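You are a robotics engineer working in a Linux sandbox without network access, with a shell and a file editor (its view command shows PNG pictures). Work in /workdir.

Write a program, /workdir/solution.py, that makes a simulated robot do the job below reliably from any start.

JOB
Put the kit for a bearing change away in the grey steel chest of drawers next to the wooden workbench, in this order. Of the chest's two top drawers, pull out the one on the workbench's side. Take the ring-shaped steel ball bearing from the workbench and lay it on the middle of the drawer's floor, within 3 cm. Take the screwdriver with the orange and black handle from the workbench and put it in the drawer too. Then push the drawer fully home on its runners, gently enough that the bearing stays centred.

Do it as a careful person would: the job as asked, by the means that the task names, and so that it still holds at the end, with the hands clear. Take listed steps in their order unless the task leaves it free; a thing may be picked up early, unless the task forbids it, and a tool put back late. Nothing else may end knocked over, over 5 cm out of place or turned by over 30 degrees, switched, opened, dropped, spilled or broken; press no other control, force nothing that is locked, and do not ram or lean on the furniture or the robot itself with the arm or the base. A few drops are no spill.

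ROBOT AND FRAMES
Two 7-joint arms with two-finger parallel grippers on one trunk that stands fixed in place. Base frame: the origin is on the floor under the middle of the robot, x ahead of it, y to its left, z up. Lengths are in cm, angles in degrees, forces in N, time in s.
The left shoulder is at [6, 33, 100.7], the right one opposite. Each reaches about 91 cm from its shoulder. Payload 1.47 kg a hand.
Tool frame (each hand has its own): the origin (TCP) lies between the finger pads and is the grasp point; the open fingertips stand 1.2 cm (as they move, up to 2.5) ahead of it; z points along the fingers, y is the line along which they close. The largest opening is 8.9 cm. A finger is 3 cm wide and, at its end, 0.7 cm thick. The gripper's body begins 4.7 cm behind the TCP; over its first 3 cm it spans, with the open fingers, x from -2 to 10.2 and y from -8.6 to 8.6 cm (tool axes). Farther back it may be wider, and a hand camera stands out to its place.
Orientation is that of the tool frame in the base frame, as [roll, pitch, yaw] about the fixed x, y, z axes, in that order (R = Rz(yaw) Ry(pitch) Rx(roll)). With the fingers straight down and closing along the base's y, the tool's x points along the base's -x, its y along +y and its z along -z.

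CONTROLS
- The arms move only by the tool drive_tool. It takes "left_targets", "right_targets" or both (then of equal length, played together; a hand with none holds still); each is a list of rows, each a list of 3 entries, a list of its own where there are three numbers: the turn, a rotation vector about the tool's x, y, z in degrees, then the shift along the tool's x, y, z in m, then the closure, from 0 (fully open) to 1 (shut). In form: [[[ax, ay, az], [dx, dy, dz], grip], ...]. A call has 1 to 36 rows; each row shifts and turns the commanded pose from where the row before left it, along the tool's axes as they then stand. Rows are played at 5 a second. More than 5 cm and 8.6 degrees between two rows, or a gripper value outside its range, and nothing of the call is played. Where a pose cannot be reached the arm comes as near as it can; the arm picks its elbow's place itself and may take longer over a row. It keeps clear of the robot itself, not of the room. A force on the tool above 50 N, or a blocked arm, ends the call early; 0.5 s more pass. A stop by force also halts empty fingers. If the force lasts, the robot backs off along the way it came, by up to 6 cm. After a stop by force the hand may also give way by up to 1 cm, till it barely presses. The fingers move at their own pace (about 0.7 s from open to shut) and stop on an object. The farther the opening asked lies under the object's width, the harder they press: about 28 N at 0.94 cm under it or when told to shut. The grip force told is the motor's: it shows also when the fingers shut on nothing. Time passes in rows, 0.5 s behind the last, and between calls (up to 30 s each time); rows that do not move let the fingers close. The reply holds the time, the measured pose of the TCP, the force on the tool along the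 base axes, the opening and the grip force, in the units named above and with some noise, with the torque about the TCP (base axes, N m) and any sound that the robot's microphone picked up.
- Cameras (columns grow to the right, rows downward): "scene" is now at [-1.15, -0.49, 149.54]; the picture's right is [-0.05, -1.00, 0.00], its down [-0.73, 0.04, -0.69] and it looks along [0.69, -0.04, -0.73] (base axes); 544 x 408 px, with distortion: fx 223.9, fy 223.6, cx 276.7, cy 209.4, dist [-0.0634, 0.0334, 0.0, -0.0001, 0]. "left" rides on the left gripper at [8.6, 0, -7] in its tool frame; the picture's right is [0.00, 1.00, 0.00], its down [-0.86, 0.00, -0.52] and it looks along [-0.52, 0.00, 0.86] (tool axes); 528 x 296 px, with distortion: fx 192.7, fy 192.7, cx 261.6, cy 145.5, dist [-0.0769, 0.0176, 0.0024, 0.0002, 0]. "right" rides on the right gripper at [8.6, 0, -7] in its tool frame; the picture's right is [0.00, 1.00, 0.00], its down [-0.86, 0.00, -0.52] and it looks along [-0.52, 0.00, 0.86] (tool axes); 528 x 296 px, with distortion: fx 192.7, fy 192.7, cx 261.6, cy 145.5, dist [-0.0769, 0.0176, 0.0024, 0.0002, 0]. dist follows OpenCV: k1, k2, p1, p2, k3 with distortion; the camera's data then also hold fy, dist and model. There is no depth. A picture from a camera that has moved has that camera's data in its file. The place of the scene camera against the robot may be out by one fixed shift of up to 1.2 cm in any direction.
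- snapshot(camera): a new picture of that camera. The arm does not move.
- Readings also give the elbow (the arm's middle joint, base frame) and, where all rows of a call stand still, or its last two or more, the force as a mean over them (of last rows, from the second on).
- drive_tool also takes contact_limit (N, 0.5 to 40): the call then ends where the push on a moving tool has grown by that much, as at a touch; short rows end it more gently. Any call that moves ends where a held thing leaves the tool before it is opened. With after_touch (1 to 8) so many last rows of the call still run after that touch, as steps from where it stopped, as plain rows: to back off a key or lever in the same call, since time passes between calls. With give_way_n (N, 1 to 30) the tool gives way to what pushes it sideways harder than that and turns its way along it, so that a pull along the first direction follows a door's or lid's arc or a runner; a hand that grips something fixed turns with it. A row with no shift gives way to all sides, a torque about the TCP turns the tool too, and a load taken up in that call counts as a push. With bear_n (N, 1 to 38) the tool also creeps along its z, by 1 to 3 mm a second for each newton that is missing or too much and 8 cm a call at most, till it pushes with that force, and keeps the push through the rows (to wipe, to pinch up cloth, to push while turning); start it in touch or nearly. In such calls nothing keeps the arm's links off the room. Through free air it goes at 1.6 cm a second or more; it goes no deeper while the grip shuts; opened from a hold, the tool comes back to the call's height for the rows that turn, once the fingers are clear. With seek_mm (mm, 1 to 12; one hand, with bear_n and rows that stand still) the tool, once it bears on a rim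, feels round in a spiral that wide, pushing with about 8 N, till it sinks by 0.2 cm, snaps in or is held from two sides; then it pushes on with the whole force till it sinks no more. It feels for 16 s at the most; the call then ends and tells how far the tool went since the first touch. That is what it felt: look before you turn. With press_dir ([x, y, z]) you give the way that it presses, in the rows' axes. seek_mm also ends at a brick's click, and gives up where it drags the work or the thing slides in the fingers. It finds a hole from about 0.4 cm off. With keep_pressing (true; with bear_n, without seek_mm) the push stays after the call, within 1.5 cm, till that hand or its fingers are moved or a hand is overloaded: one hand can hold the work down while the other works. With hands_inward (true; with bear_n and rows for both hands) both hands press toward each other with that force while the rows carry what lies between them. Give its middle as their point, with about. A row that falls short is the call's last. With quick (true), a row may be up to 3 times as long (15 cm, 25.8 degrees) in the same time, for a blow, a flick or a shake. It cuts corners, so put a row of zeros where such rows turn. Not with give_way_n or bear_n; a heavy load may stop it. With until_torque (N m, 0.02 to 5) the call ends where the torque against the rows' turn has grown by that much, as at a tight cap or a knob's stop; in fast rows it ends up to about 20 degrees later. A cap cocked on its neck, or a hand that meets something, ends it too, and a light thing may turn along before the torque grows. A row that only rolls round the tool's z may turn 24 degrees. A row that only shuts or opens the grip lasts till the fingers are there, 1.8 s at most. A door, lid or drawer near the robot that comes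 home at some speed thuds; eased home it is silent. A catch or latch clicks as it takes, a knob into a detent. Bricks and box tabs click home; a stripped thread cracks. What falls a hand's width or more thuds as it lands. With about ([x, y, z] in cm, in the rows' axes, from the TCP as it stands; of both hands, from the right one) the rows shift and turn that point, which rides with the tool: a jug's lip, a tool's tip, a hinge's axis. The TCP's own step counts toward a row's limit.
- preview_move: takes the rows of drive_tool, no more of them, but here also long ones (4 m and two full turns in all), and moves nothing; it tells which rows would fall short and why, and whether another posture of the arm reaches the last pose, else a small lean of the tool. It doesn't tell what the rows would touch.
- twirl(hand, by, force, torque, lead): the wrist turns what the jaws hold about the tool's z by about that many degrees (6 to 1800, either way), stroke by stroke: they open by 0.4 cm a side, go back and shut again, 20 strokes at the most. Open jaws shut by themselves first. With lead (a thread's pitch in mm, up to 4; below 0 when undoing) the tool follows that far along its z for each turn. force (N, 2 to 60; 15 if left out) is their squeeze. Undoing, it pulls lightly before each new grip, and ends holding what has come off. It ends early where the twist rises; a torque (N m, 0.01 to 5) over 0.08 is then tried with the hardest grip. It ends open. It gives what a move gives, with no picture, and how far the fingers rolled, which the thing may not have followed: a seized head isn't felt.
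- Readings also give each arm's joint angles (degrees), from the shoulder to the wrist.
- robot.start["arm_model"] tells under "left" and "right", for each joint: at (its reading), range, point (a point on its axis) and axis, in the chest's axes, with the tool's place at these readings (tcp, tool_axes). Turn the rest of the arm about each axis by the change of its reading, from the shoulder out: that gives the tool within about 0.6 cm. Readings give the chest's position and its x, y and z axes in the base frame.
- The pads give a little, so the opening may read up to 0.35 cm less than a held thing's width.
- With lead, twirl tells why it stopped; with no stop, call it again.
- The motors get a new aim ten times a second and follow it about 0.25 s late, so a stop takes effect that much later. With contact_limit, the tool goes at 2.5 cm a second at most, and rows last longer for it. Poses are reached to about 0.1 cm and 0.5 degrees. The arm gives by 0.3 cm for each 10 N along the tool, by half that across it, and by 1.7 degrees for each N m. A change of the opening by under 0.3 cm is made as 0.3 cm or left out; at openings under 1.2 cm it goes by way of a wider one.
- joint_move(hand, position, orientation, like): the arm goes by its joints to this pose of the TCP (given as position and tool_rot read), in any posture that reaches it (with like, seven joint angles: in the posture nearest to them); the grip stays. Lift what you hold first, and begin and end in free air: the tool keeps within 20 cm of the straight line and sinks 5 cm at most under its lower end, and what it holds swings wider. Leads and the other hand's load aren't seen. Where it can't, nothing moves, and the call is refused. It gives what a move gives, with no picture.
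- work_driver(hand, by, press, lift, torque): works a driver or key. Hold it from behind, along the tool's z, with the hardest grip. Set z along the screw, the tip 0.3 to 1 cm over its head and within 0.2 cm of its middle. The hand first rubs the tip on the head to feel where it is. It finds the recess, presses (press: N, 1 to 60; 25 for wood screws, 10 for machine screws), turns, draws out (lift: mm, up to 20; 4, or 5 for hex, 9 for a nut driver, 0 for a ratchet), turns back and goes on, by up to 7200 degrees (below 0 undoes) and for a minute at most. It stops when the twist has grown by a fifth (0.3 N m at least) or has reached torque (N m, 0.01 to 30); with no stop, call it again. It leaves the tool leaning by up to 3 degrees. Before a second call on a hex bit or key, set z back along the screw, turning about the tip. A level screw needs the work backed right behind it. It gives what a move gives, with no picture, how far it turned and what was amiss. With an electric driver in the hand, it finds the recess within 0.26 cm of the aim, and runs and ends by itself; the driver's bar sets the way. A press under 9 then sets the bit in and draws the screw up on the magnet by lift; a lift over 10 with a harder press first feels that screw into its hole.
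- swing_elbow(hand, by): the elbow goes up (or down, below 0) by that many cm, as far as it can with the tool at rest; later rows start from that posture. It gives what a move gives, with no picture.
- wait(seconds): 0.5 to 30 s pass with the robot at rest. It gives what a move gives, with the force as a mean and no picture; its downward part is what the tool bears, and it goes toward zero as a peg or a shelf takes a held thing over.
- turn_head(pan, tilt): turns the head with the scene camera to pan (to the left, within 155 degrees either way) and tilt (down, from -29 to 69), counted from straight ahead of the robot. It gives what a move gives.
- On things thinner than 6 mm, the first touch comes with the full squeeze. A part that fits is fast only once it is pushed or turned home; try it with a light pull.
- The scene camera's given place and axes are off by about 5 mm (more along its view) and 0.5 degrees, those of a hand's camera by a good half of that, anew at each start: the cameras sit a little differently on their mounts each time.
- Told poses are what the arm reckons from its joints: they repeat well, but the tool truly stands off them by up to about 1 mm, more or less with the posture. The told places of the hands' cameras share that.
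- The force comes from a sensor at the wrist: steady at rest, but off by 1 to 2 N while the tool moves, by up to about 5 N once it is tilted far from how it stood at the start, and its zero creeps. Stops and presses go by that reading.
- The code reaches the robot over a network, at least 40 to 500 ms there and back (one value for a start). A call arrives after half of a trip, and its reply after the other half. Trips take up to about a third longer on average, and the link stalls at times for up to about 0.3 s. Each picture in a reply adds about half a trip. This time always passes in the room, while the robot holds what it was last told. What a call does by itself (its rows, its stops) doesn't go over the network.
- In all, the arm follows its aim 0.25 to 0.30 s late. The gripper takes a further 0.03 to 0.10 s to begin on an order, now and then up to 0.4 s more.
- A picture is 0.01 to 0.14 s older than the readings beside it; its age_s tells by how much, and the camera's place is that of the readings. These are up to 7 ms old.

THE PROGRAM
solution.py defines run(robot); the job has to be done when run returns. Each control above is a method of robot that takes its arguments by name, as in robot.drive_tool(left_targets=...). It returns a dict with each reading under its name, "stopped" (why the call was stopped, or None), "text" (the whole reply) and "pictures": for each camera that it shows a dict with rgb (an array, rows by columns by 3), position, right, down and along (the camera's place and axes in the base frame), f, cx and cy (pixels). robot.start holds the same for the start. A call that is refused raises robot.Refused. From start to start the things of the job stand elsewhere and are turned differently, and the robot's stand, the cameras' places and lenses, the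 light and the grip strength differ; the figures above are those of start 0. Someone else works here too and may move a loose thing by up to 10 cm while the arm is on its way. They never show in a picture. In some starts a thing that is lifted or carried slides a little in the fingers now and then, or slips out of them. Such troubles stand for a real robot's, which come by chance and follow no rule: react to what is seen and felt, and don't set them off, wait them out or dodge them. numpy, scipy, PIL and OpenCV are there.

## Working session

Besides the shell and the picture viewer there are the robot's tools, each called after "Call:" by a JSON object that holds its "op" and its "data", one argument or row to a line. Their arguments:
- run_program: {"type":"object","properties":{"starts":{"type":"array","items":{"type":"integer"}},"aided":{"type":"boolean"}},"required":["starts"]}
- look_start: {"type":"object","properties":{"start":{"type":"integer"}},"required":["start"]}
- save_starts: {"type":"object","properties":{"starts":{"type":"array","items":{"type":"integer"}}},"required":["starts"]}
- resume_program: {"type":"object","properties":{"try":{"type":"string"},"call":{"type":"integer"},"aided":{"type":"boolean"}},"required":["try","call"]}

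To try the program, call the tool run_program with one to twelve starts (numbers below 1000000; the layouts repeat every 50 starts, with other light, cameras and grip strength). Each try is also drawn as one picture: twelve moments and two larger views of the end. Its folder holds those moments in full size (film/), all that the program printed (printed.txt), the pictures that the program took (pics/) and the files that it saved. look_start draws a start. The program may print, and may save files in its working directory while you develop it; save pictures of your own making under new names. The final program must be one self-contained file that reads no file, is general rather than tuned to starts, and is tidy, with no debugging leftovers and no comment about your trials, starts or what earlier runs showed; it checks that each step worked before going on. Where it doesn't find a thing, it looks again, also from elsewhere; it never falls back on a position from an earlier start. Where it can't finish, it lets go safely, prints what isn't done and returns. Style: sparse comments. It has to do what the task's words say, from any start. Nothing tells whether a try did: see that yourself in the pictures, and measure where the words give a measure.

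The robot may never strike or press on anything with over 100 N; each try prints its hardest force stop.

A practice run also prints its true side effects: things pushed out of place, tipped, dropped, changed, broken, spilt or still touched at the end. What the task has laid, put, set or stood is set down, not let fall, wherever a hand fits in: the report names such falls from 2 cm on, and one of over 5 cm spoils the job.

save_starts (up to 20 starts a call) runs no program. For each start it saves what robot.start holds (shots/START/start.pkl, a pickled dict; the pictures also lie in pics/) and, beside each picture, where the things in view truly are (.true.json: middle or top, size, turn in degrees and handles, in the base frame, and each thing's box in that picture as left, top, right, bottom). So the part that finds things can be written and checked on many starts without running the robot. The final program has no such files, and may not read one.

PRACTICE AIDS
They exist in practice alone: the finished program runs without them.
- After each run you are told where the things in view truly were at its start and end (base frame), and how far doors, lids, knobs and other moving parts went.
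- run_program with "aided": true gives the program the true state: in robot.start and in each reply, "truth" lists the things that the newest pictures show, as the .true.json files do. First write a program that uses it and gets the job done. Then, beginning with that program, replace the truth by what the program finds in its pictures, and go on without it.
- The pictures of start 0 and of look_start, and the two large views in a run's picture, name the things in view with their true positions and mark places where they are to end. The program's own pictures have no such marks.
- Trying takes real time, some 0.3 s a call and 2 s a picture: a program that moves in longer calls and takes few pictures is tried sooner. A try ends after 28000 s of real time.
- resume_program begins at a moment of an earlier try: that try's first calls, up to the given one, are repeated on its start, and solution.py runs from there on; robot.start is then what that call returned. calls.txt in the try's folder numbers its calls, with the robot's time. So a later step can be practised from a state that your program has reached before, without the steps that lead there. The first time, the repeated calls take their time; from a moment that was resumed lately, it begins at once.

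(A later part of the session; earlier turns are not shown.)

```bash
cd /workdir && cat src/c_vision.py src/g_debug.py build.sh
```

```text
# ---------------------------------------------------------------- vision

class Picture:
    """A camera picture that can be sampled at points of the room."""

    def __init__(self, data, opening=None):
        self.eye = np.array(data["position"], float)
        self.axes = np.array([data["right"], data["down"], data["along"]], float)
        self.focal = np.array([data["f"], data.get("fy", data["f"])])
        self.centre = np.array([data["cx"], data["cy"]])
        self.distortion = data.get("dist", np.zeros(5))
        rgb = cv2.GaussianBlur(np.asarray(data["rgb"], np.float32), (0, 0), 0.5)
        red, green, blue = np.moveaxis(np.log(rgb + 12), -1, 0)
        self.light = np.log(rgb.mean(-1) + 12)
        self.warmth = red - blue
        self.redness = red - green
        if opening is not None:
            self.hide_fingers(opening)

    def hide_fingers(self, opening):
        rows, columns = np.indices(self.light.shape)
        across, down = (columns - self.centre[0]) / self.focal[0], (rows - self.centre[1]) / self.focal[1]
        hidden = (down > 0.62) | ((down > 0.08) & (np.abs(across) > (opening / 2 - 0.4) / 13)
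                                  & (np.abs(across) < opening / 26 + 1.8 * down))
        for layer in (self.light, self.warmth, self.redness):
            layer[hidden] = np.nan

    def pixels(self, points):
        c = (points - self.eye) @ self.axes.T
        x, y = (c[..., k] / np.maximum(c[..., 2], 1e-3) for k in (0, 1))
        k1, k2, p1, p2, k3 = self.distortion
        r2 = np.minimum(x * x + y * y, 4)
        gain = 1 + r2 * (k1 + r2 * (k2 + r2 * k3))
        u = x * gain + 2 * p1 * x * y + p2 * (r2 + 2 * x * x)
        v = y * gain + p1 * (r2 + 2 * y * y) + 2 * p2 * x * y
        return np.where((c[..., 2:] > 1) & (r2[..., None] < 4), np.stack([u, v], -1) * self.focal + self.centre, -9)

    def sample(self, layer, points):
        """The layer where the points appear; NaN where they are out of sight."""
        uv = self.pixels(points)
        return ndimage.map_coordinates(layer, [uv[..., 1], uv[..., 0]], order=1, cval=np.nan)

    def wood(self, points):
        return (self.sample(self.warmth, points) > 0.38) & (self.sample(self.redness, points) > 0.08)


def level_grid(low, high, z, step):
    x, y = np.meshgrid(np.arange(low[0], high[0], step), np.arange(low[1], high[1], step), indexing="ij")
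    return np.stack([x, y, np.full_like(x, z)], -1)


def climb(score, start, steps):
    """The nearest maximum of score."""
    start = np.asarray(start, float)
    simplex = np.vstack([start, start + np.diag(steps)])
    best = minimize(lambda v: -score(v), start, method="Nelder-Mead",
                    options={"initial_simplex": simplex, "xatol": 0.01, "fatol": 1e-5})
    return best.x, -best.fun


def label_contrast(picture, pose, inset):
    """How much brighter each drawer label is than its surround, for a chest front at (x, y, yaw)."""
    along = np.linspace(-0.45, 0.45, 14) * LABEL_LENGTH
    sides = [(a, s * LABEL_WIDTH / 2, 0, s) for a in along for s in (1, -1)]
    ends = [(s * LABEL_LENGTH / 2, h, s, 0) for h in np.linspace(-0.8, 0.8, 5) for s in (1, -1)]
    rim = np.array(sides + ends)
    middles = np.array([(side * COLUMN_PITCH / 2, z) for z in LABEL_HEIGHTS for side in (1, -1)])
    face = np.array([heading(pose[2] + 90), UP])
    inner, outer = (picture.sample(picture.light, [pose[0], pose[1], 0]
                                   + (middles[:, None] + rim[:, :2] + s * inset * rim[:, 2:]) @ face) for s in (-1, 1))
    return np.clip(np.nan_to_num(inner - outer), -0.3, 0.8).mean(1)


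def fit_chest(picture, pose, insets):
    weights = np.repeat([1.0, 0.6, 0.2], 2)
    for inset in insets:
        pose, _ = climb(lambda v: weights @ label_contrast(picture, v, inset), pose, [inset, inset, 1.5 * inset])
    return pose, label_contrast(picture, pose, 0.6)


def find_chest(picture):
    """Poses (x, y, yaw) of the middle of the chest's front that fit the white labels, the likeliest first."""
    grid = level_grid((15, -100), (125, 100), 0, 0.5)
    stripes = np.zeros(grid.shape[:2], np.float32)
    for z, weight in zip(LABEL_HEIGHTS, (1.0, 0.6, 0.4)):
        above, high, low, below = (picture.sample(picture.light, grid + (z + dz) * UP) for dz in (2.3, 0.6, -0.6, -2.3))
        stripes += weight * np.clip(np.nan_to_num((high + low) / 2 - np.maximum(above, below)), 0, 0.4)
    line = np.arange(-36, 36.1, 0.5)
    on_label = np.abs(np.abs(line) - COLUMN_PITCH / 2) < LABEL_LENGTH / 2
    pattern = np.where(on_label, 1 / on_label.sum(), -1 / (~on_label).sum())
    guesses = []
    for yaw in np.arange(-80, 81, 2.0):
        kernel = np.zeros((147, 147), np.float32)
        cells = np.round(73 + 2 * line[:, None] * heading(yaw + 90)[:2]).astype(int)
        np.add.at(kernel, tuple(cells.T), pattern)
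        match = cv2.filter2D(stripes, -1, kernel, borderType=cv2.BORDER_CONSTANT)
        peak = np.unravel_index(match.argmax(), match.shape)
        guesses.append((match[peak], (*grid[peak][:2], yaw)))
    best = fit_chest(picture, max(guesses)[1], (0.9, 0.6))[0]
    column = np.array([*COLUMN_PITCH * heading(best[2] + 90)[:2], 0])
    fits = [fit_chest(picture, best + k * column, (0.6,)) for k in (0, 1, -1)]
    return [pose for pose, contrast in sorted(fits, key=lambda fit: -fit[1].sum())
            if contrast[:2].max() > 0.15 and contrast.sum() > 0.6]


def refine_chest(picture, pose):
    """The chest's pose from a near view, given a rough one; None if the labels don't fit."""
    shifts = [pose + [*(a * heading(pose[2]) + b * heading(pose[2] + 90))[:2], 0]
              for a in np.arange(-4.5, 4.6, 0.5) for b in np.arange(-3, 3.1, 1.0)]
    start = max(shifts, key=lambda v: label_contrast(picture, v, 0.7)[:4].sum())
    pose, contrast = fit_chest(picture, start, (0.6, 0.25))
    return pose if contrast[:2].max() > 0.15 and contrast[2:4].max() > 0.1 else None


Sighting = namedtuple("Sighting", "place yaw score")  # place lies on the surface, under the ring or handle


def peaks(values, window, count):
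    values = np.nan_to_num(values, nan=-9)
    found = np.argwhere((values == ndimage.maximum_filter(values, window)) & (values > 0))
    return [tuple(i) for i in found[np.argsort(-values[tuple(found.T)])[:count]]]


def bearing_match(picture, places):
    """How well a light hub, a dark seal and a light rim show in each of 12 directions."""
    spokes = heading(np.arange(0, 360, 30.0))
    top = places[..., None, :] + BEARING_HEIGHT * UP
    hub, seal, rim = (picture.sample(picture.light, top + r * spokes) for r in (0.45, 1.18, 1.83))
    return np.nan_to_num(hub - seal), np.nan_to_num(rim - seal)


def find_bearing(picture, grid, inside):
    def rough(places):
        hub, rim = bearing_match(picture, places)
        return np.sort(np.minimum(hub, 2 * rim + 0.1), -1)[..., 1:5].mean(-1)

    def fine(v):
        hub, rim = bearing_match(picture, np.array([*v, height]))
        return np.minimum(hub, 1).mean() + np.minimum(rim, 1).mean() - hub.std()

    height = grid[0, 0, 2]
    match = np.zeros(inside.shape)
    match[inside] = rough(grid[inside])
    found = []
    for peak in peaks(match, 9, 6):
        place = np.array([*climb(fine, grid[peak][:2], [0.15, 0.15])[0], height])
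        face = place + BEARING_HEIGHT * UP + np.multiply.outer([0.4, 1.1, 1.6], heading(np.arange(0, 360, 30.0)))
        around = place + 3.6 * heading(np.arange(0, 360, 30.0))
        warmth = np.nan_to_num(picture.sample(picture.warmth, face), nan=1).mean()
        on_wood = picture.wood(around).mean() > 0.5
        if warmth < (np.nanmedian(picture.sample(picture.warmth, around)) - 0.25 if on_wood else 0.35):
            found.append(Sighting(place, 0.0, float(rough(place))))
    return max((s for s in found if s.score > 0.2), key=lambda s: s.score, default=None)


def driver_template():
    """Points (along, across, toward the eye) on and beside a screwdriver, and the part that each belongs to."""
    points = []
    for s in np.arange(-4.2, 5.9, 0.4):
        radius = np.interp(s, [-4.4, -3.2, 1.0, 3.2, 5.8], [1.3, 1.6, 1.6, 1.25, 1.25])
        part = "grip" if -3.0 < s < 3.2 else "orange"
        points += [(s, k * radius, radius * np.sqrt(1 - k * k), part) for k in np.linspace(-0.85, 0.85, 7)]
        points += [(s, side * (radius + gap), 0, "ground") for side in (1, -1) for gap in (0.3, 0.8)]
    for s in np.arange(7.4, 14.1, 0.4):
        points += [(s, t, 0, "shaft") for t in (-0.12, 0.12)] + [(s, t, 0, "ground") for t in (-1, -0.6, 0.6, 1)]
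    parts = np.array([[p[3] == name for name in ("ground", "orange", "grip", "shaft")] for p in points], float)
    return np.array([p[:3] for p in points]), parts


DRIVER_POINTS, DRIVER_PARTS = driver_template()


def driver_match(picture, poses, height):
    """The share of the picture's variation that a screwdriver at (x, y, yaw) explains; below 0 for wrong colours."""
    along = heading(poses[..., 2])
    middle = np.concatenate([poses[..., :2], np.full(poses.shape[:-1] + (1,), height + HANDLE_DIAMETER / 2)], -1)
    across = unit(np.cross(along, picture.eye - middle))
    points = middle[..., None, :] + DRIVER_POINTS @ np.stack([along, across, np.cross(across, along)], -2)
    red, light = np.maximum(picture.sample(picture.redness, points), -0.1), picture.sample(picture.light, points)
    seen = np.isfinite(red)
    counts = seen @ DRIVER_PARTS + 1e-6
    explained, total, means = 0, 1e-6, []
    for values in (np.nan_to_num(red), 0.25 * np.nan_to_num(light)):
        mean = values.sum(-1, keepdims=True) / counts.sum(-1, keepdims=True)
        means.append(values @ DRIVER_PARTS / counts)
        explained += np.sum(counts * (means[-1] - mean) ** 2, -1)
        total += np.sum(seen * (values - mean) ** 2, -1)
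    (ground, orange, grip, shaft), (_, orange_light, grip_light, _) = (np.moveaxis(m, -1, 0) for m in means)
    faults = [0.05 - (orange - ground), 0.15 - (orange - grip), 0.12 - (orange - shaft),
              0.03 - (orange_light - grip_light), 0.4 - (counts / DRIVER_PARTS.sum(0))[..., :3].min(-1)]
    return explained / total * (0.7 + 0.3 * seen.mean(-1)) - 8 * np.maximum(faults, 0).sum(0)


def find_screwdriver(picture, grid, inside):
    height, step = grid[0, 0, 2], grid[1, 0, 0] - grid[0, 0, 0]
    red = np.maximum(np.nan_to_num(picture.sample(picture.redness, grid + 2.3 * UP)), 0)
    red = ndimage.gaussian_filter(red, 0.4 / step)
    orange = red - ndimage.grey_opening(red, size=int(5 / step))
    yaws = np.arange(0, 360, 6.0)
    starts = []
    for peak in peaks(orange * inside, int(3 / step), 12):
        poses = np.vstack([np.column_stack([(grid[peak] - s * heading(yaws))[:, :2], yaws]) for s in (4.6, -4.0)])
        values = driver_match(picture, poses, height)
        for half in (values[:len(yaws)].argmax(), len(yaws) + values[len(yaws):].argmax()):
            starts.append((values[half], tuple(poses[half])))
    fits = [climb(lambda v: driver_match(picture, v, height), start, [0.4, 0.4, 3])
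            for _, start in sorted(starts, reverse=True)[:4]]
    return max((Sighting(np.array([*pose[:2], height]), wrap(pose[2]), score) for pose, score in fits if score > 0.58),
               key=lambda s: s.score, default=None)


def label_travel(picture, site):
    """How far the drawer's label stands out from the chest, or None if it isn't seen."""
    travels = np.arange(-3, TRAVEL + 3, 0.1)
    front = site.pose()
    column = 0 if site.side > 0 else 1
    contrast = [label_contrast(picture, front - [*t * site.inward[:2], 0], 0.5)[column] for t in travels]
    return travels[np.argmax(contrast)] if max(contrast) > 0.15 else None




LOG = []


def debug_call(body, control, arguments, reply):
    hand = arguments.get("hand") or next((k[:-8] for k in arguments if k.endswith("_targets")), None)
    line = f"{len(LOG) + 1:3d} t{reply.get('t', 0):6.1f} {control}"
    if hand:
        line += f" {hand[0]} at {np.array(reply[hand + '_position'])} q {np.round(body.joints(hand)).astype(int)} F {body.force(hand)} w {body.opening(hand)}"
    if 'like' in arguments:
        line += f" like {np.round(arguments['like']).astype(int)}"
    if control in ("snapshot", "turn_head"):
        line += " " + str(arguments)
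    if reply.get("stopped"):
        line += " STOP " + str(reply["stopped"])
    usual = ("t:", "left_", "right_", "chest ", "head pan", "left joints allow", "right joints allow", "truth")
    extra = [l for l in reply["text"].split("\n") if l and not l.startswith(usual)]
    if extra and control != "snapshot":
        line += " || " + " | ".join(extra)[:400]
    for h in HANDS:
        if reply.get("truth") and control == "snapshot" and h == "left":
            line += " TRUTH " + str([(t["name"][-12:], t.get("centre") or t.get("top"), t.get("yaw"), t.get("tilt")) for t in reply["truth"] if "bearing" in t["name"] or "screwdriver" in t["name"]])
    LOG.append(line)
    with open("log.txt", "a") as f:
        f.write(line + "\n")


_print = print


def print(*a):
    with open("log.txt", "a") as f:
        _print("       ", *a, file=f)
    if not str(a[0]).startswith("DBG") or str(a[0]).startswith("DBG!"):
        _print(*a)
#!/bin/bash
cd /workdir; cat src/[a-f]_*.py > dev/sol.py; cat src/[a-g]_*.py > solution.py
```

```bash
cd /workdir && ls runs runs/013_start12 runs/013_start12/pics | head -100; cat runs/013_start12/printed.txt | head -120
```

```text
runs:
002_start1
006_start0
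007_start0
008_start1
009_start1
010_start22
011_start1
012_start1
013_start0
013_start1
013_start12
013_start22

runs/013_start12:
calls.txt
film
film.png
log.txt
pics
printed.txt
solution.py

runs/013_start12/pics:
000_left.json
000_left.png
000_right.json
000_right.png
000_scene.json
000_scene.png
007_scene.json
007_scene.png
012_left.json
012_left.png
039_scene.json
039_scene.png
048_right.json
048_right.png
050_right.json
050_right.png
068_scene.json
068_scene.png
077_left.json
077_left.png
079_left.json
079_left.png
096_scene.json
096_scene.png
103_right.json
103_right.png
120_left.json
120_left.png
122_left.json
122_left.png
136_scene.json
136_scene.png
139_scene.json
139_scene.png
142_scene.json
142_scene.png
145_scene.json
145_scene.png
148_scene.json
148_scene.png
151_scene.json
151_scene.png
154_scene.json
154_scene.png
158_left.json
158_left.png
167_left.json
167_left.png
169_left.json
169_left.png
186_scene.json
186_scene.png
189_scene.json
189_scene.png
192_scene.json
192_scene.png
195_scene.json
195_scene.png
198_scene.json
198_scene.png
201_scene.json
201_scene.png
207_right.json
207_right.png
210_right.json
210_right.png
221_left.json
221_left.png
223_left.json
223_left.png
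236_scene.json
236_scene.png
239_scene.json
239_scene.png
242_scene.json
242_scene.png
DBG! posture [  52.  -36.  -18.  117.  -10.   98. -144.] [  39.  -67.  -27.  104.  -33.  130. -137.] [   8.  -53.  -28.  107.  -21.  117. -161.]
DBG! posture [  45.  -42.  -20.  105.  -18.  110. -139.] [  39.  -67.  -27.  104.  -33.  130. -137.] [   8.  -53.  -28.  107.  -21.  117. -161.]
DBG! survey [47.82 24.91  0.  ] 45.64108861387882 -24.0 27.5 {'ball bearing': Sighting(place=array([ 68.83, -22.37,  90.  ]), yaw=0.0, score=0.2836143970489502), 'screwdriver': Sighting(place=array([82.88, -6.1 , 90.  ]), yaw=169.9446773989692, score=0.6604463943223885)}
DBG! front [45.6  25.75  0.  ] 45.23723551557942
DBG! bar left (40, 0, 1) -0.4 short 0.16 error -0.57 [45.2  25.34  0.  ] 0.0
DBG! posture [  72.  -44.  -30.  117.  -38.  113. -139.] [  39.  -67.  -27.  104.  -33.  130. -137.] [   8.  -53.  -28.  107.  -21.  116. -161.]
DBG! travel 20.87 seen 17.500000000000018
DBG! plan ball bearing right Style(lean=30, flip=0) -1.8 -3.2
DBG! look ball bearing 1 Sighting(place=array([ 66.57, -22.84,  90.  ]), yaw=0.0, score=0.842448353767395)
DBG! look ball bearing 2 Sighting(place=array([ 66.48, -22.78,  90.  ]), yaw=0.0, score=0.8013056516647339)
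DBG! grip 4.2 [0.4 0.1 0.6]
DBG! carry -1.4 [22.67 -0.14 72.35]
DBG! carry ended stopped in row 9 (right hand): the held thing left the tool; the commanded pose is now the measured one [40.31 23.23 85.28] 0.0
DBG! search ball bearing Sighting(place=array([39.62, 28.42, 69.4 ]), yaw=0.0, score=0.4055889844894409)
DBG! plan ball bearing left Style(lean=30, flip=0) -2.1 -3.5
DBG! look ball bearing 1 Sighting(place=array([37.65, 28.58, 69.4 ]), yaw=0.0, score=0.34279632568359375)
DBG! look ball bearing 2 Sighting(place=array([37.91, 29.02, 69.4 ]), yaw=0.0, score=0.48282337188720703)
DBG! grip 4.15 [ 0.  -0.2  0.5]
DBG! carry -1.4 [22.67  0.14 72.35]
DBG! carry ended stopped in row 4 (left hand): the held thing left the tool; the commanded pose is now the measured one [41.33 17.34 94.19] 0.0
DBG! posture [  74.  -32.  -57.  112.  -21.  110. -124.] [  39.  -67.  -27.  104.  -33.  130. -137.] [   8.  -53.  -28.  107.  -21.  117. -161.]
DBG! search ball bearing Sighting(place=array([42.52, 16.39, 69.4 ]), yaw=0.0, score=0.4772121012210846)
DBG! plan ball bearing right Style(lean=30, flip=0) -3.9 -6.6
DBG! look ball bearing 1 Sighting(place=array([40.64, 15.85, 69.4 ]), yaw=0.0, score=0.9341729283332825)
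DBG! plan ball bearing left Style(lean=30, flip=0) -4.2 -6.9
DBG! look ball bearing 1 Sighting(place=array([40.81, 15.67, 69.4 ]), yaw=0.0, score=0.9543366432189941)
DBG! look ball bearing 2 Sighting(place=array([41.02, 15.47, 69.4 ]), yaw=0.0, score=0.7219120264053345)
DBG! grip 4.15 [-0.3  0.1  0.4]
DBG! carry -2.7 [22.67  0.14 72.35]
DBG! carry ended stopped in row 36 (left hand): the held thing left the tool; the commanded pose is now the measured one [39.96 16.06 99.43] 0.0
DBG! search ball bearing None
DBG! search ball bearing None
DBG! search ball bearing None
DBG! search ball bearing None
DBG! search ball bearing None
DBG! search ball bearing None
DBG! search ball bearing None
DBG! search ball bearing Sighting(place=array([37.81, 16.52, 69.4 ]), yaw=0.0, score=0.8489512801170349)
DBG! plan ball bearing left Style(lean=30, flip=0) -4.0 -6.8
DBG! look ball bearing 1 Sighting(place=array([37.64, 15.94, 69.4 ]), yaw=0.0, score=0.8643568754196167)
DBG! look ball bearing 2 Sighting(place=array([37.77, 15.59, 69.4 ]), yaw=0.0, score=0.637658953666687)
DBG! grip 4.15 [-0.1  0.   0.3]
DBG! carry -1.9 [22.67  0.14 72.35]
DBG! carry ended stopped in row 5 (left hand): the held thing left the tool; the commanded pose is now the measured one [36.71 19.42 78.23] 0.0
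DBG! search ball bearing None
DBG! search ball bearing None
DBG! search ball bearing None
DBG! search ball bearing None
DBG! search ball bearing None
DBG! search ball bearing Sighting(place=array([38.7, 18.9, 69.4]), yaw=0.0, score=0.4807521104812622)
DBG! plan ball bearing right Style(lean=0, flip=0) -0.5 -1.8
DBG! look ball bearing 1 Sighting(place=array([36.94, 17.74, 69.4 ]), yaw=0.0, score=1.0019292831420898)
DBG! look ball bearing 2 Sighting(place=array([38.55, 23.7 , 69.4 ]), yaw=0.0, score=0.504897952079773)
DBG! plan ball bearing left Style(lean=30, flip=0) -2.6 -4.1
DBG! look ball bearing 1 Sighting(place=array([38.5 , 24.42, 69.4 ]), yaw=0.0, score=0.4925572872161865)
DBG! look ball bearing 2 Sighting(place=array([38.46, 24.8 , 69.4 ]), yaw=0.0, score=0.4995959997177124)
DBG! grip 4.12 [0.4 0.1 0.3]
DBG! carry -1.5 [22.67  0.14 72.35]
DBG! carry ended stopped in row 12 (left hand): the held thing left the tool; the commanded pose is now the measured one [40.22 17.43 99.48] 1.85
DBG! posture [  51.  -47.  -31.  108.  -30.  117. -108.] [  39.  -67.  -27.  104.  -33.  130. -137.] [   8.  -53.  -28.  107.  -22.  117. -161.]
DBG! search ball bearing None
DBG! search ball bearing None
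DBG! search ball bearing None
DBG! search ball bearing None
DBG! search ball bearing None
DBG! search ball bearing None
DBG! search ball bearing None
DBG! search ball bearing Sighting(place=array([39.15, 15.49, 69.4 ]), yaw=0.0, score=0.8949084877967834)
DBG! plan ball bearing left Style(lean=30, flip=0) -4.4 -7.5
DBG! look ball bearing 1 Sighting(place=array([38.95, 14.92, 69.4 ]), yaw=0.0, score=0.8039997220039368)
DBG! look ball bearing 2 Sighting(place=array([39.11, 14.65, 69.4 ]), yaw=0.0, score=0.6535011529922485)
DBG! grip 4.15 [ 0.1 -0.2  0.2]
DBG! carry None None
DBG! put back
DBG! search ball bearing Sighting(place=array([41.07, 17.1 , 69.4 ]), yaw=0.0, score=0.4660998582839966)
DBG! plan ball bearing right Style(lean=30, flip=0) -5.0 -8.3
DBG! look ball bearing 1 Sighting(place=array([39.16, 16.71, 69.4 ]), yaw=0.0, score=0.9414853453636169)
DBG! plan ball bearing right Style(lean=0, flip=0) -0.2 -1.5
DBG! look ball bearing 1 Sighting(place=array([39.02, 16.81, 69.4 ]), yaw=0.0, score=1.0779147148132324)
DBG! look ball bearing 2 Sighting(place=array([39.16, 16.88, 69.4 ]), yaw=0.0, score=1.0747095346450806)
DBG! grip 4.2 [-0.5  0.5 -0.5]
DBG! carry -1.3 [ 5.87 35.5  92.52]
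DBG! carry ended stopped in row 5 (right hand): the held thing left the tool; the commanded pose is now the measured one [39.15 16.78 78.85] 0.0
Stopped: the ball bearing could not be put in its place. Not done: lay the bearing on the middle of its floor; put the screwdriver in; push the drawer home.
```

```bash
cd /workdir && sed -n 1,110p runs/013_start12/log.txt | cut -c1-330
```

```text
  1 t   2.5 joint_move l at [ 17.54  53.51 120.88] q [   8  -53  -28  107  -21  117 -161] F [ 0.1 -0.2  0.1] w 8.88 like [  39  -67  -27  104  -33  130 -137]
        DBG! posture [  52.  -36.  -18.  117.  -10.   98. -144.] [  39.  -67.  -27.  104.  -33.  130. -137.] [   8.  -53.  -28.  107.  -21.  117. -161.]
  2 t   4.2 joint_move r at [ 32.04 -33.65 122.58] q [  45  -42  -20  105  -18  110 -139] F [ 0.1 -0.1  0.2] w 8.88 like [  46  -42  -21  105  -18  110 -139]
  3 t   6.7 joint_move r at [ 17.64 -53.53 120.96] q [   8  -53  -28  107  -21  117 -161] F [0.3 0.1 0.1] w 8.88 like [  39  -67  -27  104  -33  130 -137]
        DBG! posture [  45.  -42.  -20.  105.  -18.  110. -139.] [  39.  -67.  -27.  104.  -33.  130. -137.] [   8.  -53.  -28.  107.  -21.  117. -161.]
  4 t   8.1 turn_head {'pan': 0, 'tilt': 50}
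  5 t   9.4 wait
  6 t   0.0 snapshot {'camera': 'scene'} TRUTH [('ball bearing', [66.5, -22.6, 90.6], 132.0, 0), (' screwdriver', [75.2, -5.4, 91.5], 169.0, 0)]
        DBG! survey [47.82 24.91  0.  ] 45.64108861387882 -24.0 27.5 {'ball bearing': Sighting(place=array([ 68.83, -22.37,  90.  ]), yaw=0.0, score=0.2836143970489502), 'screwdriver': Sighting(place=array([82.88, -6.1 , 90.  ]), yaw=169.9446773989692, score=0.6604463943223885)}
        DBG sweep [13.8, 13.8, 13.8]
  7 t  12.3 joint_move l at [ 29.3   36.32 115.2 ] q [  12  -48  -10  125   -8   99 -138] F [ 0.  -0.2 -0.1] w 8.88 like [  11  -48  -10  125   -8   99 -138]
  8 t  13.7 joint_move l at [ 30.23  21.09 102.98] q [  14  -42    9  142    6   81 -115] F [ 0.1 -0.1  0.2] w 8.88 like [  14  -43    9  142    6   81 -115]
  9 t  15.8 drive_tool l at [ 30.22  21.2  102.97] q [  14  -42    8  142    6   80 -115] F [-0.1 -0.2  0.1] w 8.88
 10 t   0.0 snapshot {'camera': 'left'} TRUTH [('ball bearing', [66.5, -22.6, 90.6], 132.0, 0), (' screwdriver', [75.2, -5.4, 91.5], 169.0, 0)]
        DBG! front [45.6  25.75  0.  ] 45.23723551557942
        DBG sweep [13.8, 13.8, 13.8]
 11 t  18.2 joint_move l at [ 30.06  22.37 103.22] q [  44  -40   -7  140  -15   86 -126] F [-0.1 -0.3  0.2] w 8.88 like [  44  -40   -7  140  -15   86 -125]
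 12 t  19.7 joint_move l at [ 33.08  21.76 102.97] q [  71  -38  -22  138  -35   91 -137] F [0.1 0.  0.1] w 8.88 like [  73  -38  -23  138  -36   91 -136]
 13 t  21.2 joint_move l at [ 37.29  17.39 102.98] q [  99  -34  -36  136  -55   94 -148] F [0.  0.  0.2] w 8.88 like [ 103  -36  -39  136  -56   97 -146]
 14 t  23.1 drive_tool l at [ 37.28  17.39 102.98] q [  98  -34  -36  136  -55   94 -148] F [-0.1  0.   0. ] w 2.88
 15 t  24.7 drive_tool l at [39.38 19.55 92.06] q [  98  -29  -49  148  -64   77 -140] F [-0.1  0.   0.3] w 2.88
 16 t  26.2 drive_tool l at [40.81 20.91 79.01] q [ 102   10  -66  152  -63   35 -132] F [-0.1 -0.1  0.3] w 2.88
 17 t  29.3 drive_tool l at [42.77 22.76 75.65] q [  92   25  -62  150  -62   20 -131] F [-0.8 -2.3 -0.1] w 2.85 STOP stopped in row 2 (left hand): the force on the tool changed by as much as was asked; the commanded pose now lies on the row's line, as far along as the tool got || stopped in row 2 (left hand): the force on the t
 18 t  31.1 drive_tool l at [42.55 22.72 75.39] q [  92   25  -62  150  -62   19 -130] F [-3.4 -4.3 -2.4] w 0.95
        DBG! bar left (40, 0, 1) -0.4 short 0.16 error -0.57 [45.2  25.34  0.  ] 0.0
 19 t  34.4 drive_tool l at [39.3  19.51 75.42] q [  98   21  -58  151  -58   27 -129] F [ 3.1  0.2 -4.5] w 0.95
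        DBG slide 5.0 4.57 [ 2.3  2.1 -4.5] 0.95
 20 t  36.0 drive_tool l at [35.41 15.61 75.46] q [ 102   18  -52  151  -51   34 -127] F [ 1.1  3.1 -0.6] w 0.95
        DBG slide 16.17 10.08 [ 3.  -1.4 -0.6] 0.95
 21 t  37.5 drive_tool l at [31.57 11.79 75.47] q [ 107   18  -47  149  -42   39 -126] F [-0.2  3.8 -1.4] w 0.95
        DBG slide 16.17 15.49 [ 2.6 -2.8 -1.4] 0.95
 22 t  39.1 drive_tool l at [27.75  8.   75.47] q [ 109   19  -40  145  -35   45 -125] F [-0.9  4.6  0.1] w 0.95
        DBG slide 16.17 20.87 [ 2.6 -3.9  0.1] 0.95
 23 t  40.1 drive_tool l at [27.74  7.98 75.47] q [ 109   19  -40  145  -35   45 -125] F [-3.   0.2 -2.6] w 0.95
 24 t  42.2 drive_tool l at [27.74  7.99 75.47] q [ 109   19  -40  145  -35   45 -125] F [0.  0.2 0.2] w 2.92
 25 t  45.0 drive_tool l at [ 29.68   9.72 103.25] q [ 110  -24  -34  130  -44   98 -138] F [-0.3  0.   0. ] w 2.92
        DBG sweep [14.3, 14.3, 14.3]
 26 t  47.5 joint_move l at [ 34.81  32.61 114.89] q [  72  -44  -30  117  -38  113 -139] F [-0.1 -0.1  0.1] w 2.92 like [  75  -45  -30  117  -39  114 -138]
 27 t  50.5 joint_move l at [ 17.61  53.55 120.9 ] q [   8  -53  -28  107  -21  116 -161] F [0.  0.  0.2] w 2.92 like [  39  -67  -27  104  -33  130 -137]
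        DBG! posture [  72.  -44.  -30.  117.  -38.  113. -139.] [  39.  -67.  -27.  104.  -33.  130. -137.] [   8.  -53.  -28.  107.  -21.  116. -161.]
 28 t  52.0 turn_head {'pan': 20, 'tilt': 55}
 29 t  53.2 wait
 30 t   0.0 snapshot {'camera': 'scene'} TRUTH [('ball bearing', [66.5, -22.6, 90.6], 132.0, 0), (' screwdriver', [75.2, -5.4, 91.5], 169.0, 0)]
        DBG! travel 20.87 seen 17.500000000000018
        DBG! plan ball bearing right Style(lean=30, flip=0) -1.8 -3.2
        DBG sweep [8.1, 11.0, 5.2]
 31 t  57.0 joint_move r at [ 38.08 -48.37 120.82] q [ -19  -25   14  110  -33   94 -151] F [ 1.  -0.2  0. ] w 8.88 like [ -19  -25   13  110  -33   94 -151]
 32 t  58.9 joint_move r at [ 55.83 -39.5  102.59] q [ -39    2   48  112  -44   71 -142] F [1.1 0.  0.2] w 8.88 like [ -46    2   55  112  -44   71 -142]
 33 t  60.4 joint_move r at [ 60.07 -30.76  97.02] q [ -54   15   70  114  -48   59 -138] F [ 0.6 -0.1  0.2] w 8.88 like [ -56   16   72  114  -49   60 -137]
 34 t  61.9 joint_move r at [ 62.51 -22.32 103.06] q [ -72   30   96  115  -55   50 -132] F [0.6 0.3 0.7] w 8.88 like [ -72   30   96  115  -55   49 -132]
 35 t  63.5 drive_tool r at [ 62.53 -22.31 103.06] q [ -72   30   96  115  -55   49 -132] F [0.7 0.2 0.6] w 6.8
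 36 t  64.9 drive_tool r at [ 62.5  -22.33 102.95] q [ -72   30   96  115  -55   49 -132] F [0.7 0.3 0.5] w 6.8
 37 t   0.0 snapshot {'camera': 'right'} TRUTH [('ball bearing', [66.5, -22.6, 90.6], 132.0, 0), (' screwdriver', [75.2, -5.4, 91.5], 169.0, 0)]
        DBG! look ball bearing 1 Sighting(place=array([ 66.57, -22.84,  90.  ]), yaw=0.0, score=0.842448353767395)
 38 t  67.2 drive_tool r at [ 63.94 -22.84  96.43] q [ -63   32   82  117  -62   41 -128] F [0.6 0.4 0.5] w 6.8
 39 t   0.0 snapshot {'camera': 'right'} TRUTH [('ball bearing', [66.5, -22.6, 90.6], 132.0, 0), (' screwdriver', [75.2, -5.4, 91.5], 169.0, 0)]
        DBG! look ball bearing 2 Sighting(place=array([ 66.48, -22.78,  90.  ]), yaw=0.0, score=0.8013056516647339)
 40 t  68.7 drive_tool r at [ 63.92 -22.71  96.46] q [ -63   32   82  117  -62   41 -128] F [0.6 0.3 0.7] w 6.8
 41 t  71.0 drive_tool r at [ 65.9  -22.71  92.94] q [ -54   35   73  114  -68   39 -124] F [0.8 0.3 0.6] w 6.8
 42 t  72.9 drive_tool r at [ 65.88 -22.72  92.97] q [ -54   35   73  114  -68   39 -124] F [0.4 0.1 0.6] w 4.2
        DBG! grip 4.2 [0.4 0.1 0.6]
        DBG! carry -1.4 [22.67 -0.14 72.35]
 43 t  74.8 drive_tool r at [ 62.08 -22.73  99.54] q [ -72   29   92  119  -56   43 -130] F [ 0.3  0.3 -0.3] w 4.2
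 44 t  80.5 drive_tool r at [35.44 20.34 99.52] q [   7   23   68  107  -54   51 -111] F [ 0.4  0.2 -0.1] w 4.2
 45 t  82.8 drive_tool r at [40.31 23.23 85.28] q [  21   42   49  100  -74   44 -100] F [0.5 0.3 0.5] w 0.0 STOP stopped in row 9 (right hand): the held thing left the tool; the commanded pose is now the measured one || heard: thud | stopped in row 9 (right hand): the held thing left the tool; the commanded pose is now the meas
        DBG! carry ended stopped in row 9 (right hand): the held thing left the tool; the commanded pose is now the measured one [40.31 23.23 85.28] 0.0
 46 t  84.9 drive_tool r at [35.4  20.32 99.47] q [   7   22   66  107  -53   50 -112] F [0.6 0.3 0.6] w 0.0
 47 t  86.7 drive_tool r at [ 35.5   20.27 102.93] q [   5   20   69  104  -48   53 -116] F [0.1 0.5 0.4] w 0.0
        DBG sweep [9.1, 13.1, 2.9]
 48 t  88.3 joint_move r at [ 45.28  -4.12 117.68] q [  17   -9   36  104  -43   78 -123] F [ 1.5 -0.3  1.5] w 0.0 like [  17   -9   37  104  -43   79 -123]
 49 t  89.9 joint_move r at [ 33.72 -32.92 130.76] q [  28  -38    5  104  -38  104 -130] F [1.1 0.  0.6] w 0.0 like [  28  -38    5  104  -38  104 -130]
 50 t  92.3 joint_move r at [ 17.61 -53.59 120.92] q [  39  -67  -27  104  -33  130 -137] F [ 0.2  0.  -0.1] w 0.0 like [  39  -67  -27  104  -33  130 -137]
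 51 t  93.8 turn_head {'pan': 0, 'tilt': 50}
 52 t  95.0 wait
 53 t   0.0 snapshot {'camera': 'scene'} TRUTH [('ball bearing', [37.8, 28.2, 70.0], 139.0, 0), (' screwdriver', [75.2, -5.4, 91.5], 169.0, 0)]
        DBG! search ball bearing Sighting(place=array([39.62, 28.42, 69.4 ]), yaw=0.0, score=0.4055889844894409)
        DBG! plan ball bearing left Style(lean=30, flip=0) -2.1 -3.5
        DBG sweep [6.6, 8.4, 8.4]
 54 t  99.4 joint_move l at [ 36.09  42.94 108.64] q [  46  -24  -52  109  -12  107 -131] F [ 0.1 -0.3  0.1] w 2.92 like [  48  -25  -53  108  -13  107 -130]
 55 t 101.1 joint_move l at [41.06 28.26 99.86] q [  84    3  -72  110   -5   98 -100] F [ 0.1 -0.5  0.7] w 2.92 like [  88    4  -77  110   -4   98 -100]
 56 t 102.5 joint_move l at [41.03 21.5  99.23] q [107  14 -86 111  -3  93 -82] F [-0.2 -0.5  0.2] w 2.92 like [106  18 -87 110   0  93 -84]
 57 t 104.0 joint_move l at [ 39.54  13.83 103.  ] q [ 130   32 -102  111    3   89  -69] F [0.1 0.3 0.2] w 2.92 like [ 129   33 -102  111    4   89  -69]
 58 t 105.8 drive_tool l at [ 39.54  13.83 103.01] q [ 130   32 -102  111    3   89  -69] F [0.  0.1 0.2] w 6.85
 59 t 109.8 drive_tool l at [39.59 22.1  82.35] q [115  32 -83 140   8  51 -67] F [ 0.1 -0.1  0.2] w 6.85
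 60 t   0.0 snapshot {'camera': 'left'} TRUTH [('ball bearing', [37.8, 28.2, 70.0], 139.0, 0), (' screwdriver', [75.2, -5.4, 91.5], 169.0, 0)]
        DBG! look ball bearing 1 Sighting(place=array([37.65, 28.58, 69.4 ]), yaw=0.0, score=0.34279632568359375)
 61 t 112.3 drive_tool l at [37.63 26.04 75.76] q [104  34 -71 149  11  36 -68] F [-0.1  0.   0.5] w 6.85
 62 t   0.0 snapshot {'camera': 'left'} TRUTH [('ball bearing', [37.8, 28.2, 70.0], 139.0, 0), (' screwdriver', [75.2, -5.4, 91.5], 169.0, 0)]
        DBG! look ball bearing 2 Sighting(place=array([37.91, 29.02, 69.4 ]), yaw=0.0, score=0.48282337188720703)
 63 t 113.8 drive_tool l at [37.97 26.4  75.74] q [103  34 -70 149  11  36 -68] F [-0.1 -0.2  0.1] w 6.85
 64 t 116.2 drive_tool l at [37.9  28.48 72.26] q [ 93  37 -61 150  15  28 -71] F [ 0.1 -0.1  0.3] w 6.85
 65 t 117.9 drive_tool l at [37.9  28.49 72.28] q [ 93  37 -61 150  15  28 -71] F [ 0.  -0.2  0.5] w 4.15
        DBG! grip 4.15 [ 0.  -0.2  0.5]
        DBG! carry -1.4 [22.67  0.14 72.35]
 66 t 120.4 drive_tool l at [37.94 22.81 82.23] q [121  32 -87 144   7  50 -66] F [ 0.2 -0.1 -0.9] w 4.15
 67 t 123.5 drive_tool l at [40.29 15.48 99.4 ] q [ 150   35 -118  131    1   66  -92] F [-0.2  0.2 -0.5] w 4.15
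 68 t 124.9 drive_tool l at [41.33 17.34 94.19] q [ 146   33 -112  138    0   56  -90] F [ 0.  -0.5  0.2] w 0.0 STOP stopped in row 4 (left hand): the held thing left the tool; the commanded pose is now the measured one || heard: thud | stopped in row 4 (left hand): the held thing left the tool; the commanded pose is now the mea
        DBG! carry ended stopped in row 4 (left hand): the held thing left the tool; the commanded pose is now the measured one [41.33 17.34 94.19] 0.0
 69 t 127.5 drive_tool l at [40.21 15.52 99.42] q [ 151   35 -118  131    1   66  -92] F [-0.2  0.   0.5] w 0.0
 70 t 128.5 drive_tool l at [ 40.27  15.46 103.08] q [ 151   36 -121  127    1   71  -95] F [-0.1 -0.1  0. ] w 0.0
        DBG sweep [9.0, 10.1, 7.0]
 71 t 130.4 joint_move l at [38.46 23.58 95.41] q [ 113    1  -88  119  -11   91 -108] F [ 0.1 -0.1  0.1] w 0.0 like [ 114    2  -90  119  -11   91 -109]
 72 t 132.1 joint_move l at [ 36.78  35.38 106.81] q [  74  -32  -57  112  -21  110 -124] F [ 0.  -0.4  0.3] w 0.0 like [  76  -33  -58  112  -22  110 -122]
 73 t 134.4 joint_move l at [ 17.55  53.55 121.  ] q [   8  -53  -28  107  -21  117 -161] F [-0.1  0.  -0.1] w 0.0 like [  39  -67  -27  104  -33  130 -137]
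        DBG! posture [  74.  -32.  -57.  112.  -21.  110. -124.] [  39.  -67.  -27.  104.  -33.  130. -137.] [   8.  -53.  -28.  107.  -21.  117. -161.]
 74 t 135.6 turn_head {'pan': 0, 'tilt': 50}
 75 t 136.9 wait
 76 t   0.0 snapshot {'camera': 'scene'} TRUTH [('ball bearing', [40.7, 16.1, 70.0], 126.0, 0), (' screwdriver', [75.2, -5.4, 91.5], 169.0, 0)]
        DBG! search ball bearing Sighting(place=array([42.52, 16.39, 69.4 ]), yaw=0.0, score=0.4772121012210846)
        DBG! plan ball bearing right Style(lean=30, flip=0) -3.9 -6.6
```

```bash
cd /workdir && for s in 0 1 22; do echo == $s; grep -n -E "plan|grip|carry|set|placed|bar |front|travel" runs/013_start$s/printed.txt | cut -c1-220; done; grep -n "DBG push" -A0 runs/013_start0/log.txt | tr '\n' ' ' | cut -c1-1500
```

```text
== 0
3:DBG! front [49.87 24.71  0.  ] 0.2863445603119189
4:DBG! bar right (33, 20, -1) -3.3 short 0.09 error -0.02 [49.84 24.71  0.  ] 0.0
5:DBG! travel 26.92 seen 26.500000000000025
6:DBG! plan ball bearing right Style(lean=10, flip=0) -0.4 -0.8
9:DBG! grip 4.15 [ 0.2  0.5 -0.1]
10:DBG! carry -0.3 [23.06  0.   72.14]
11:DBG! set [-0.07 -0.03 -0.01] 4.15 [-0.2  0.4  0.7]
12:DBG! placed Sighting(place=array([46.25, 24.64, 69.4 ]), yaw=0.0, score=0.6961804628372192) [46.12 24.69 69.4 ]
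13:DBG! plan screwdriver right Style(lean=13, flip=0) -0.7 -2.0
16:DBG! grip 3.37 [-0.3  0.5  0.2]
17:DBG! carry -1.2 [20.53  7.53 72.28]
18:DBG! set [-0.05  0.04  0.  ] 3.37 [-0.1  0.5  0.1]
19:DBG! placed Sighting(place=array([43.91, 16.81, 69.4 ]), yaw=149.24739171999744, score=0.8415546498168276) [46.12 24.69 69.4 ]
20:DBG! bar right (33, 20, -1) -3.1 short 0.01 error -0.0 [49.84 24.71  0.  ] 26.92
21:DBG! travel -0.1 seen -0.8999999999999981
== 1
4:DBG! front [54.87 24.53  0.  ] 0.09814257149525935
5:DBG! bar right (33, 30, 1) -3.7 short -0.02 error 0.06 [54.93 24.53  0.  ] 0.0
6:DBG! travel 31.09 seen 30.20000000000003
7:DBG! plan ball bearing right Style(lean=0, flip=0) -0.3 -0.3
10:DBG! grip 4.2 [ 0.1 -0.1 -0.1]
11:DBG! carry -0.1 [23.2   0.   71.92]
12:DBG! carry ended stopped in row 12 (right hand): the held thing left the tool; the commanded pose is now the measured one [46.96 24.53 79.02] 0.0
14:DBG! plan ball bearing left Style(lean=0, flip=0) -0.4 -0.4
17:DBG! grip 4.2 [0.1 0.1 0. ]
18:DBG! carry -0.1 [23.2   0.   71.92]
19:DBG! set [ 0.07 -0.04  0.1 ] 4.2 [-0.2  0.3  0.2]
20:DBG! placed Sighting(place=array([47.25, 24.32, 69.4 ]), yaw=0.0, score=0.8879587650299072) [47.04 24.51 69.4 ]
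21:DBG! plan screwdriver right Style(lean=0, flip=0) -0.4 -1.3
25:DBG! grip 3.32 [ 0.1 -0.3  0.3]
26:DBG! carry -0.9 [13.5  -7.58 72.33]
27:DBG! carry ended stopped in row 5 (right hand): the held thing left the tool; the commanded pose is now the measured one [ 54.33 -29.01  99.53] 1.03
30:DBG! plan screwdriver left Style(lean=0, flip=0) -0.7 -1.5
33:DBG! grip 3.37 [-0.6 -0.3  0.4]
34:DBG! carry -0.8 [13.5  7.8 72. ]
35:DBG! carry ended stopped in row 1 (left hand): the held thing left the tool; the commanded pose is now the measured one [ 52.99 -14.23  99.54] 0.0
37:DBG! plan screwdriver left Style(lean=0, flip=0) -0.6 -1.4
40:DBG! grip 3.37 [-0.3  0.6  0.4]
41:DBG! carry -1.1 [20.5 -7.8 72. ]
42:DBG! set [-0.02  0.04  0.06] 3.37 [-0.3  0.5  0.7]
43:DBG! placed Sighting(place=array([44.82, 32.04, 69.4 ]), yaw=179.5527186753489, score=0.8767511266418456) [47.04 24.51 69.4 ]
47:DBG! bar right (33, 30, 1) -3.1 short -0.0 error 0.06 [54.93 24.53  0.  ] 31.03
48:DBG! travel -0.15 seen 1.1000000000000032
== 22
4:DBG! front [70.1  25.46  0.  ] 0.24798432766096418
5:DBG! bar left (40, 30, -1) -1.5 short 0.12 error -0.3 [69.8  25.46  0.  ] 0.0
6:DBG! travel 30.88 seen 30.20000000000003
7:DBG! plan ball bearing left Style(lean=-10, flip=0) -0.6 -0.6
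12:DBG! plan ball bearing left Style(lean=10, flip=0) -0.6 -0.7
15:DBG! grip 4.16 [ 0.3 -0.1  0.3]
16:DBG! carry -0.1 [23.08  0.07 72.14]
17:DBG! set [0.08 0.01 0.09] 4.16 [ 0.2 -0.2  0.4]
18:DBG! placed Sighting(place=array([62.39, 25.57, 69.4 ]), yaw=0.0, score=0.796162486076355) [62.12 25.43 69.4 ]
19:DBG! plan screwdriver right Style(lean=0, flip=0) -0.4 -1.6
23:DBG! grip 3.35 [0.1 0.5 0.2]
24:DBG! carry -1.2 [13.5  7.8 72. ]
25:DBG! carry ended stopped in row 25 (right hand): the held thing left the tool; the commanded pose is now the measured one [49.75 14.72 99.41] 0.0
34:DBG! plan screwdriver left Style(lean=0, flip=0) -4.7 -5.5
37:DBG! grip 3.12 [-0.1 -0.2  0.2]
38:DBG! carry -0.8 [13.5  7.8 72. ]
39:DBG! carry ended stopped in row 5 (left hand): the held thing left the tool; the commanded pose is now the measured one [52.5  17.56 90.63] 0.0
49:DBG! plan screwdriver left Style(lean=0, flip=0) -3.4 -4.2
52:DBG! grip 3.41 [ 0.  -0.4  0.2]
53:DBG! carry -0.8 [13.5  7.8 72. ]
54:DBG! carry ended stopped in row 6 (left hand): the held thing left the tool; the commanded pose is now the measured one [52.42 18.08 80.9 ] 0.0
64:DBG! plan screwdriver left Style(lean=0, flip=0) -3.5 -4.3
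67:DBG! grip 3.12 [-0.2  0.   0.5]
68:DBG! carry -0.8 [13.5  7.8 72. ]
69:DBG! set [ 0.01 -0.03  0.75] 3.12 [ 0.2 -0.4  0.7]
70:DBG! placed Sighting(place=array([52.06, 18.  , 69.4 ]), yaw=0.19883892629130173, score=0.7242590112391398) [62.12 25.43 69.4 ]
71:DBG! bar left (40, 20, 1) -1.1 short -0.02 error 0.11 [69.8  25.46  0.  ] 30.77
73:DBG! travel -0.14 seen -3.0
120:        DBG push 1.2 2.86 -- 123:        DBG push 2.8 2.84 -- 126:        DBG push 2.8 2.55 -- 129:        DBG push 2.7 2.35 -- 132:        DBG push 2.8 2.16 -- 135:        DBG push 1.7 1.83 -- 138:        DBG push -5.1 1.01 -- 141:        DBG push -11.3 0.23 -- 144:        DBG push -9.0 0.18 -- 147:        DBG push -6.3 0.15 -- 150:        DBG push -4.8 0.13 -- 153:        DBG push -2.4 0.07 -- 156:        DBG push -0.8 0.04 -- 159:        DBG push 2.0 -0.01 -- 162:        DBG push 4.8 -0.03 -- 165:        DBG push 7.6 -0.03 -- 168:        DBG push 11.4 -0.04 -- 171:        DBG push 13.8 -0.04 -- 174:        DBG push 16.8 -0.05 -- 177:        DBG push 19.2 -0.05 -- 180:        DBG push 21.8 -0.06 -- 183:        DBG push 23.7 -0.06 -- 186:        DBG push 25.5 -0.1 
```

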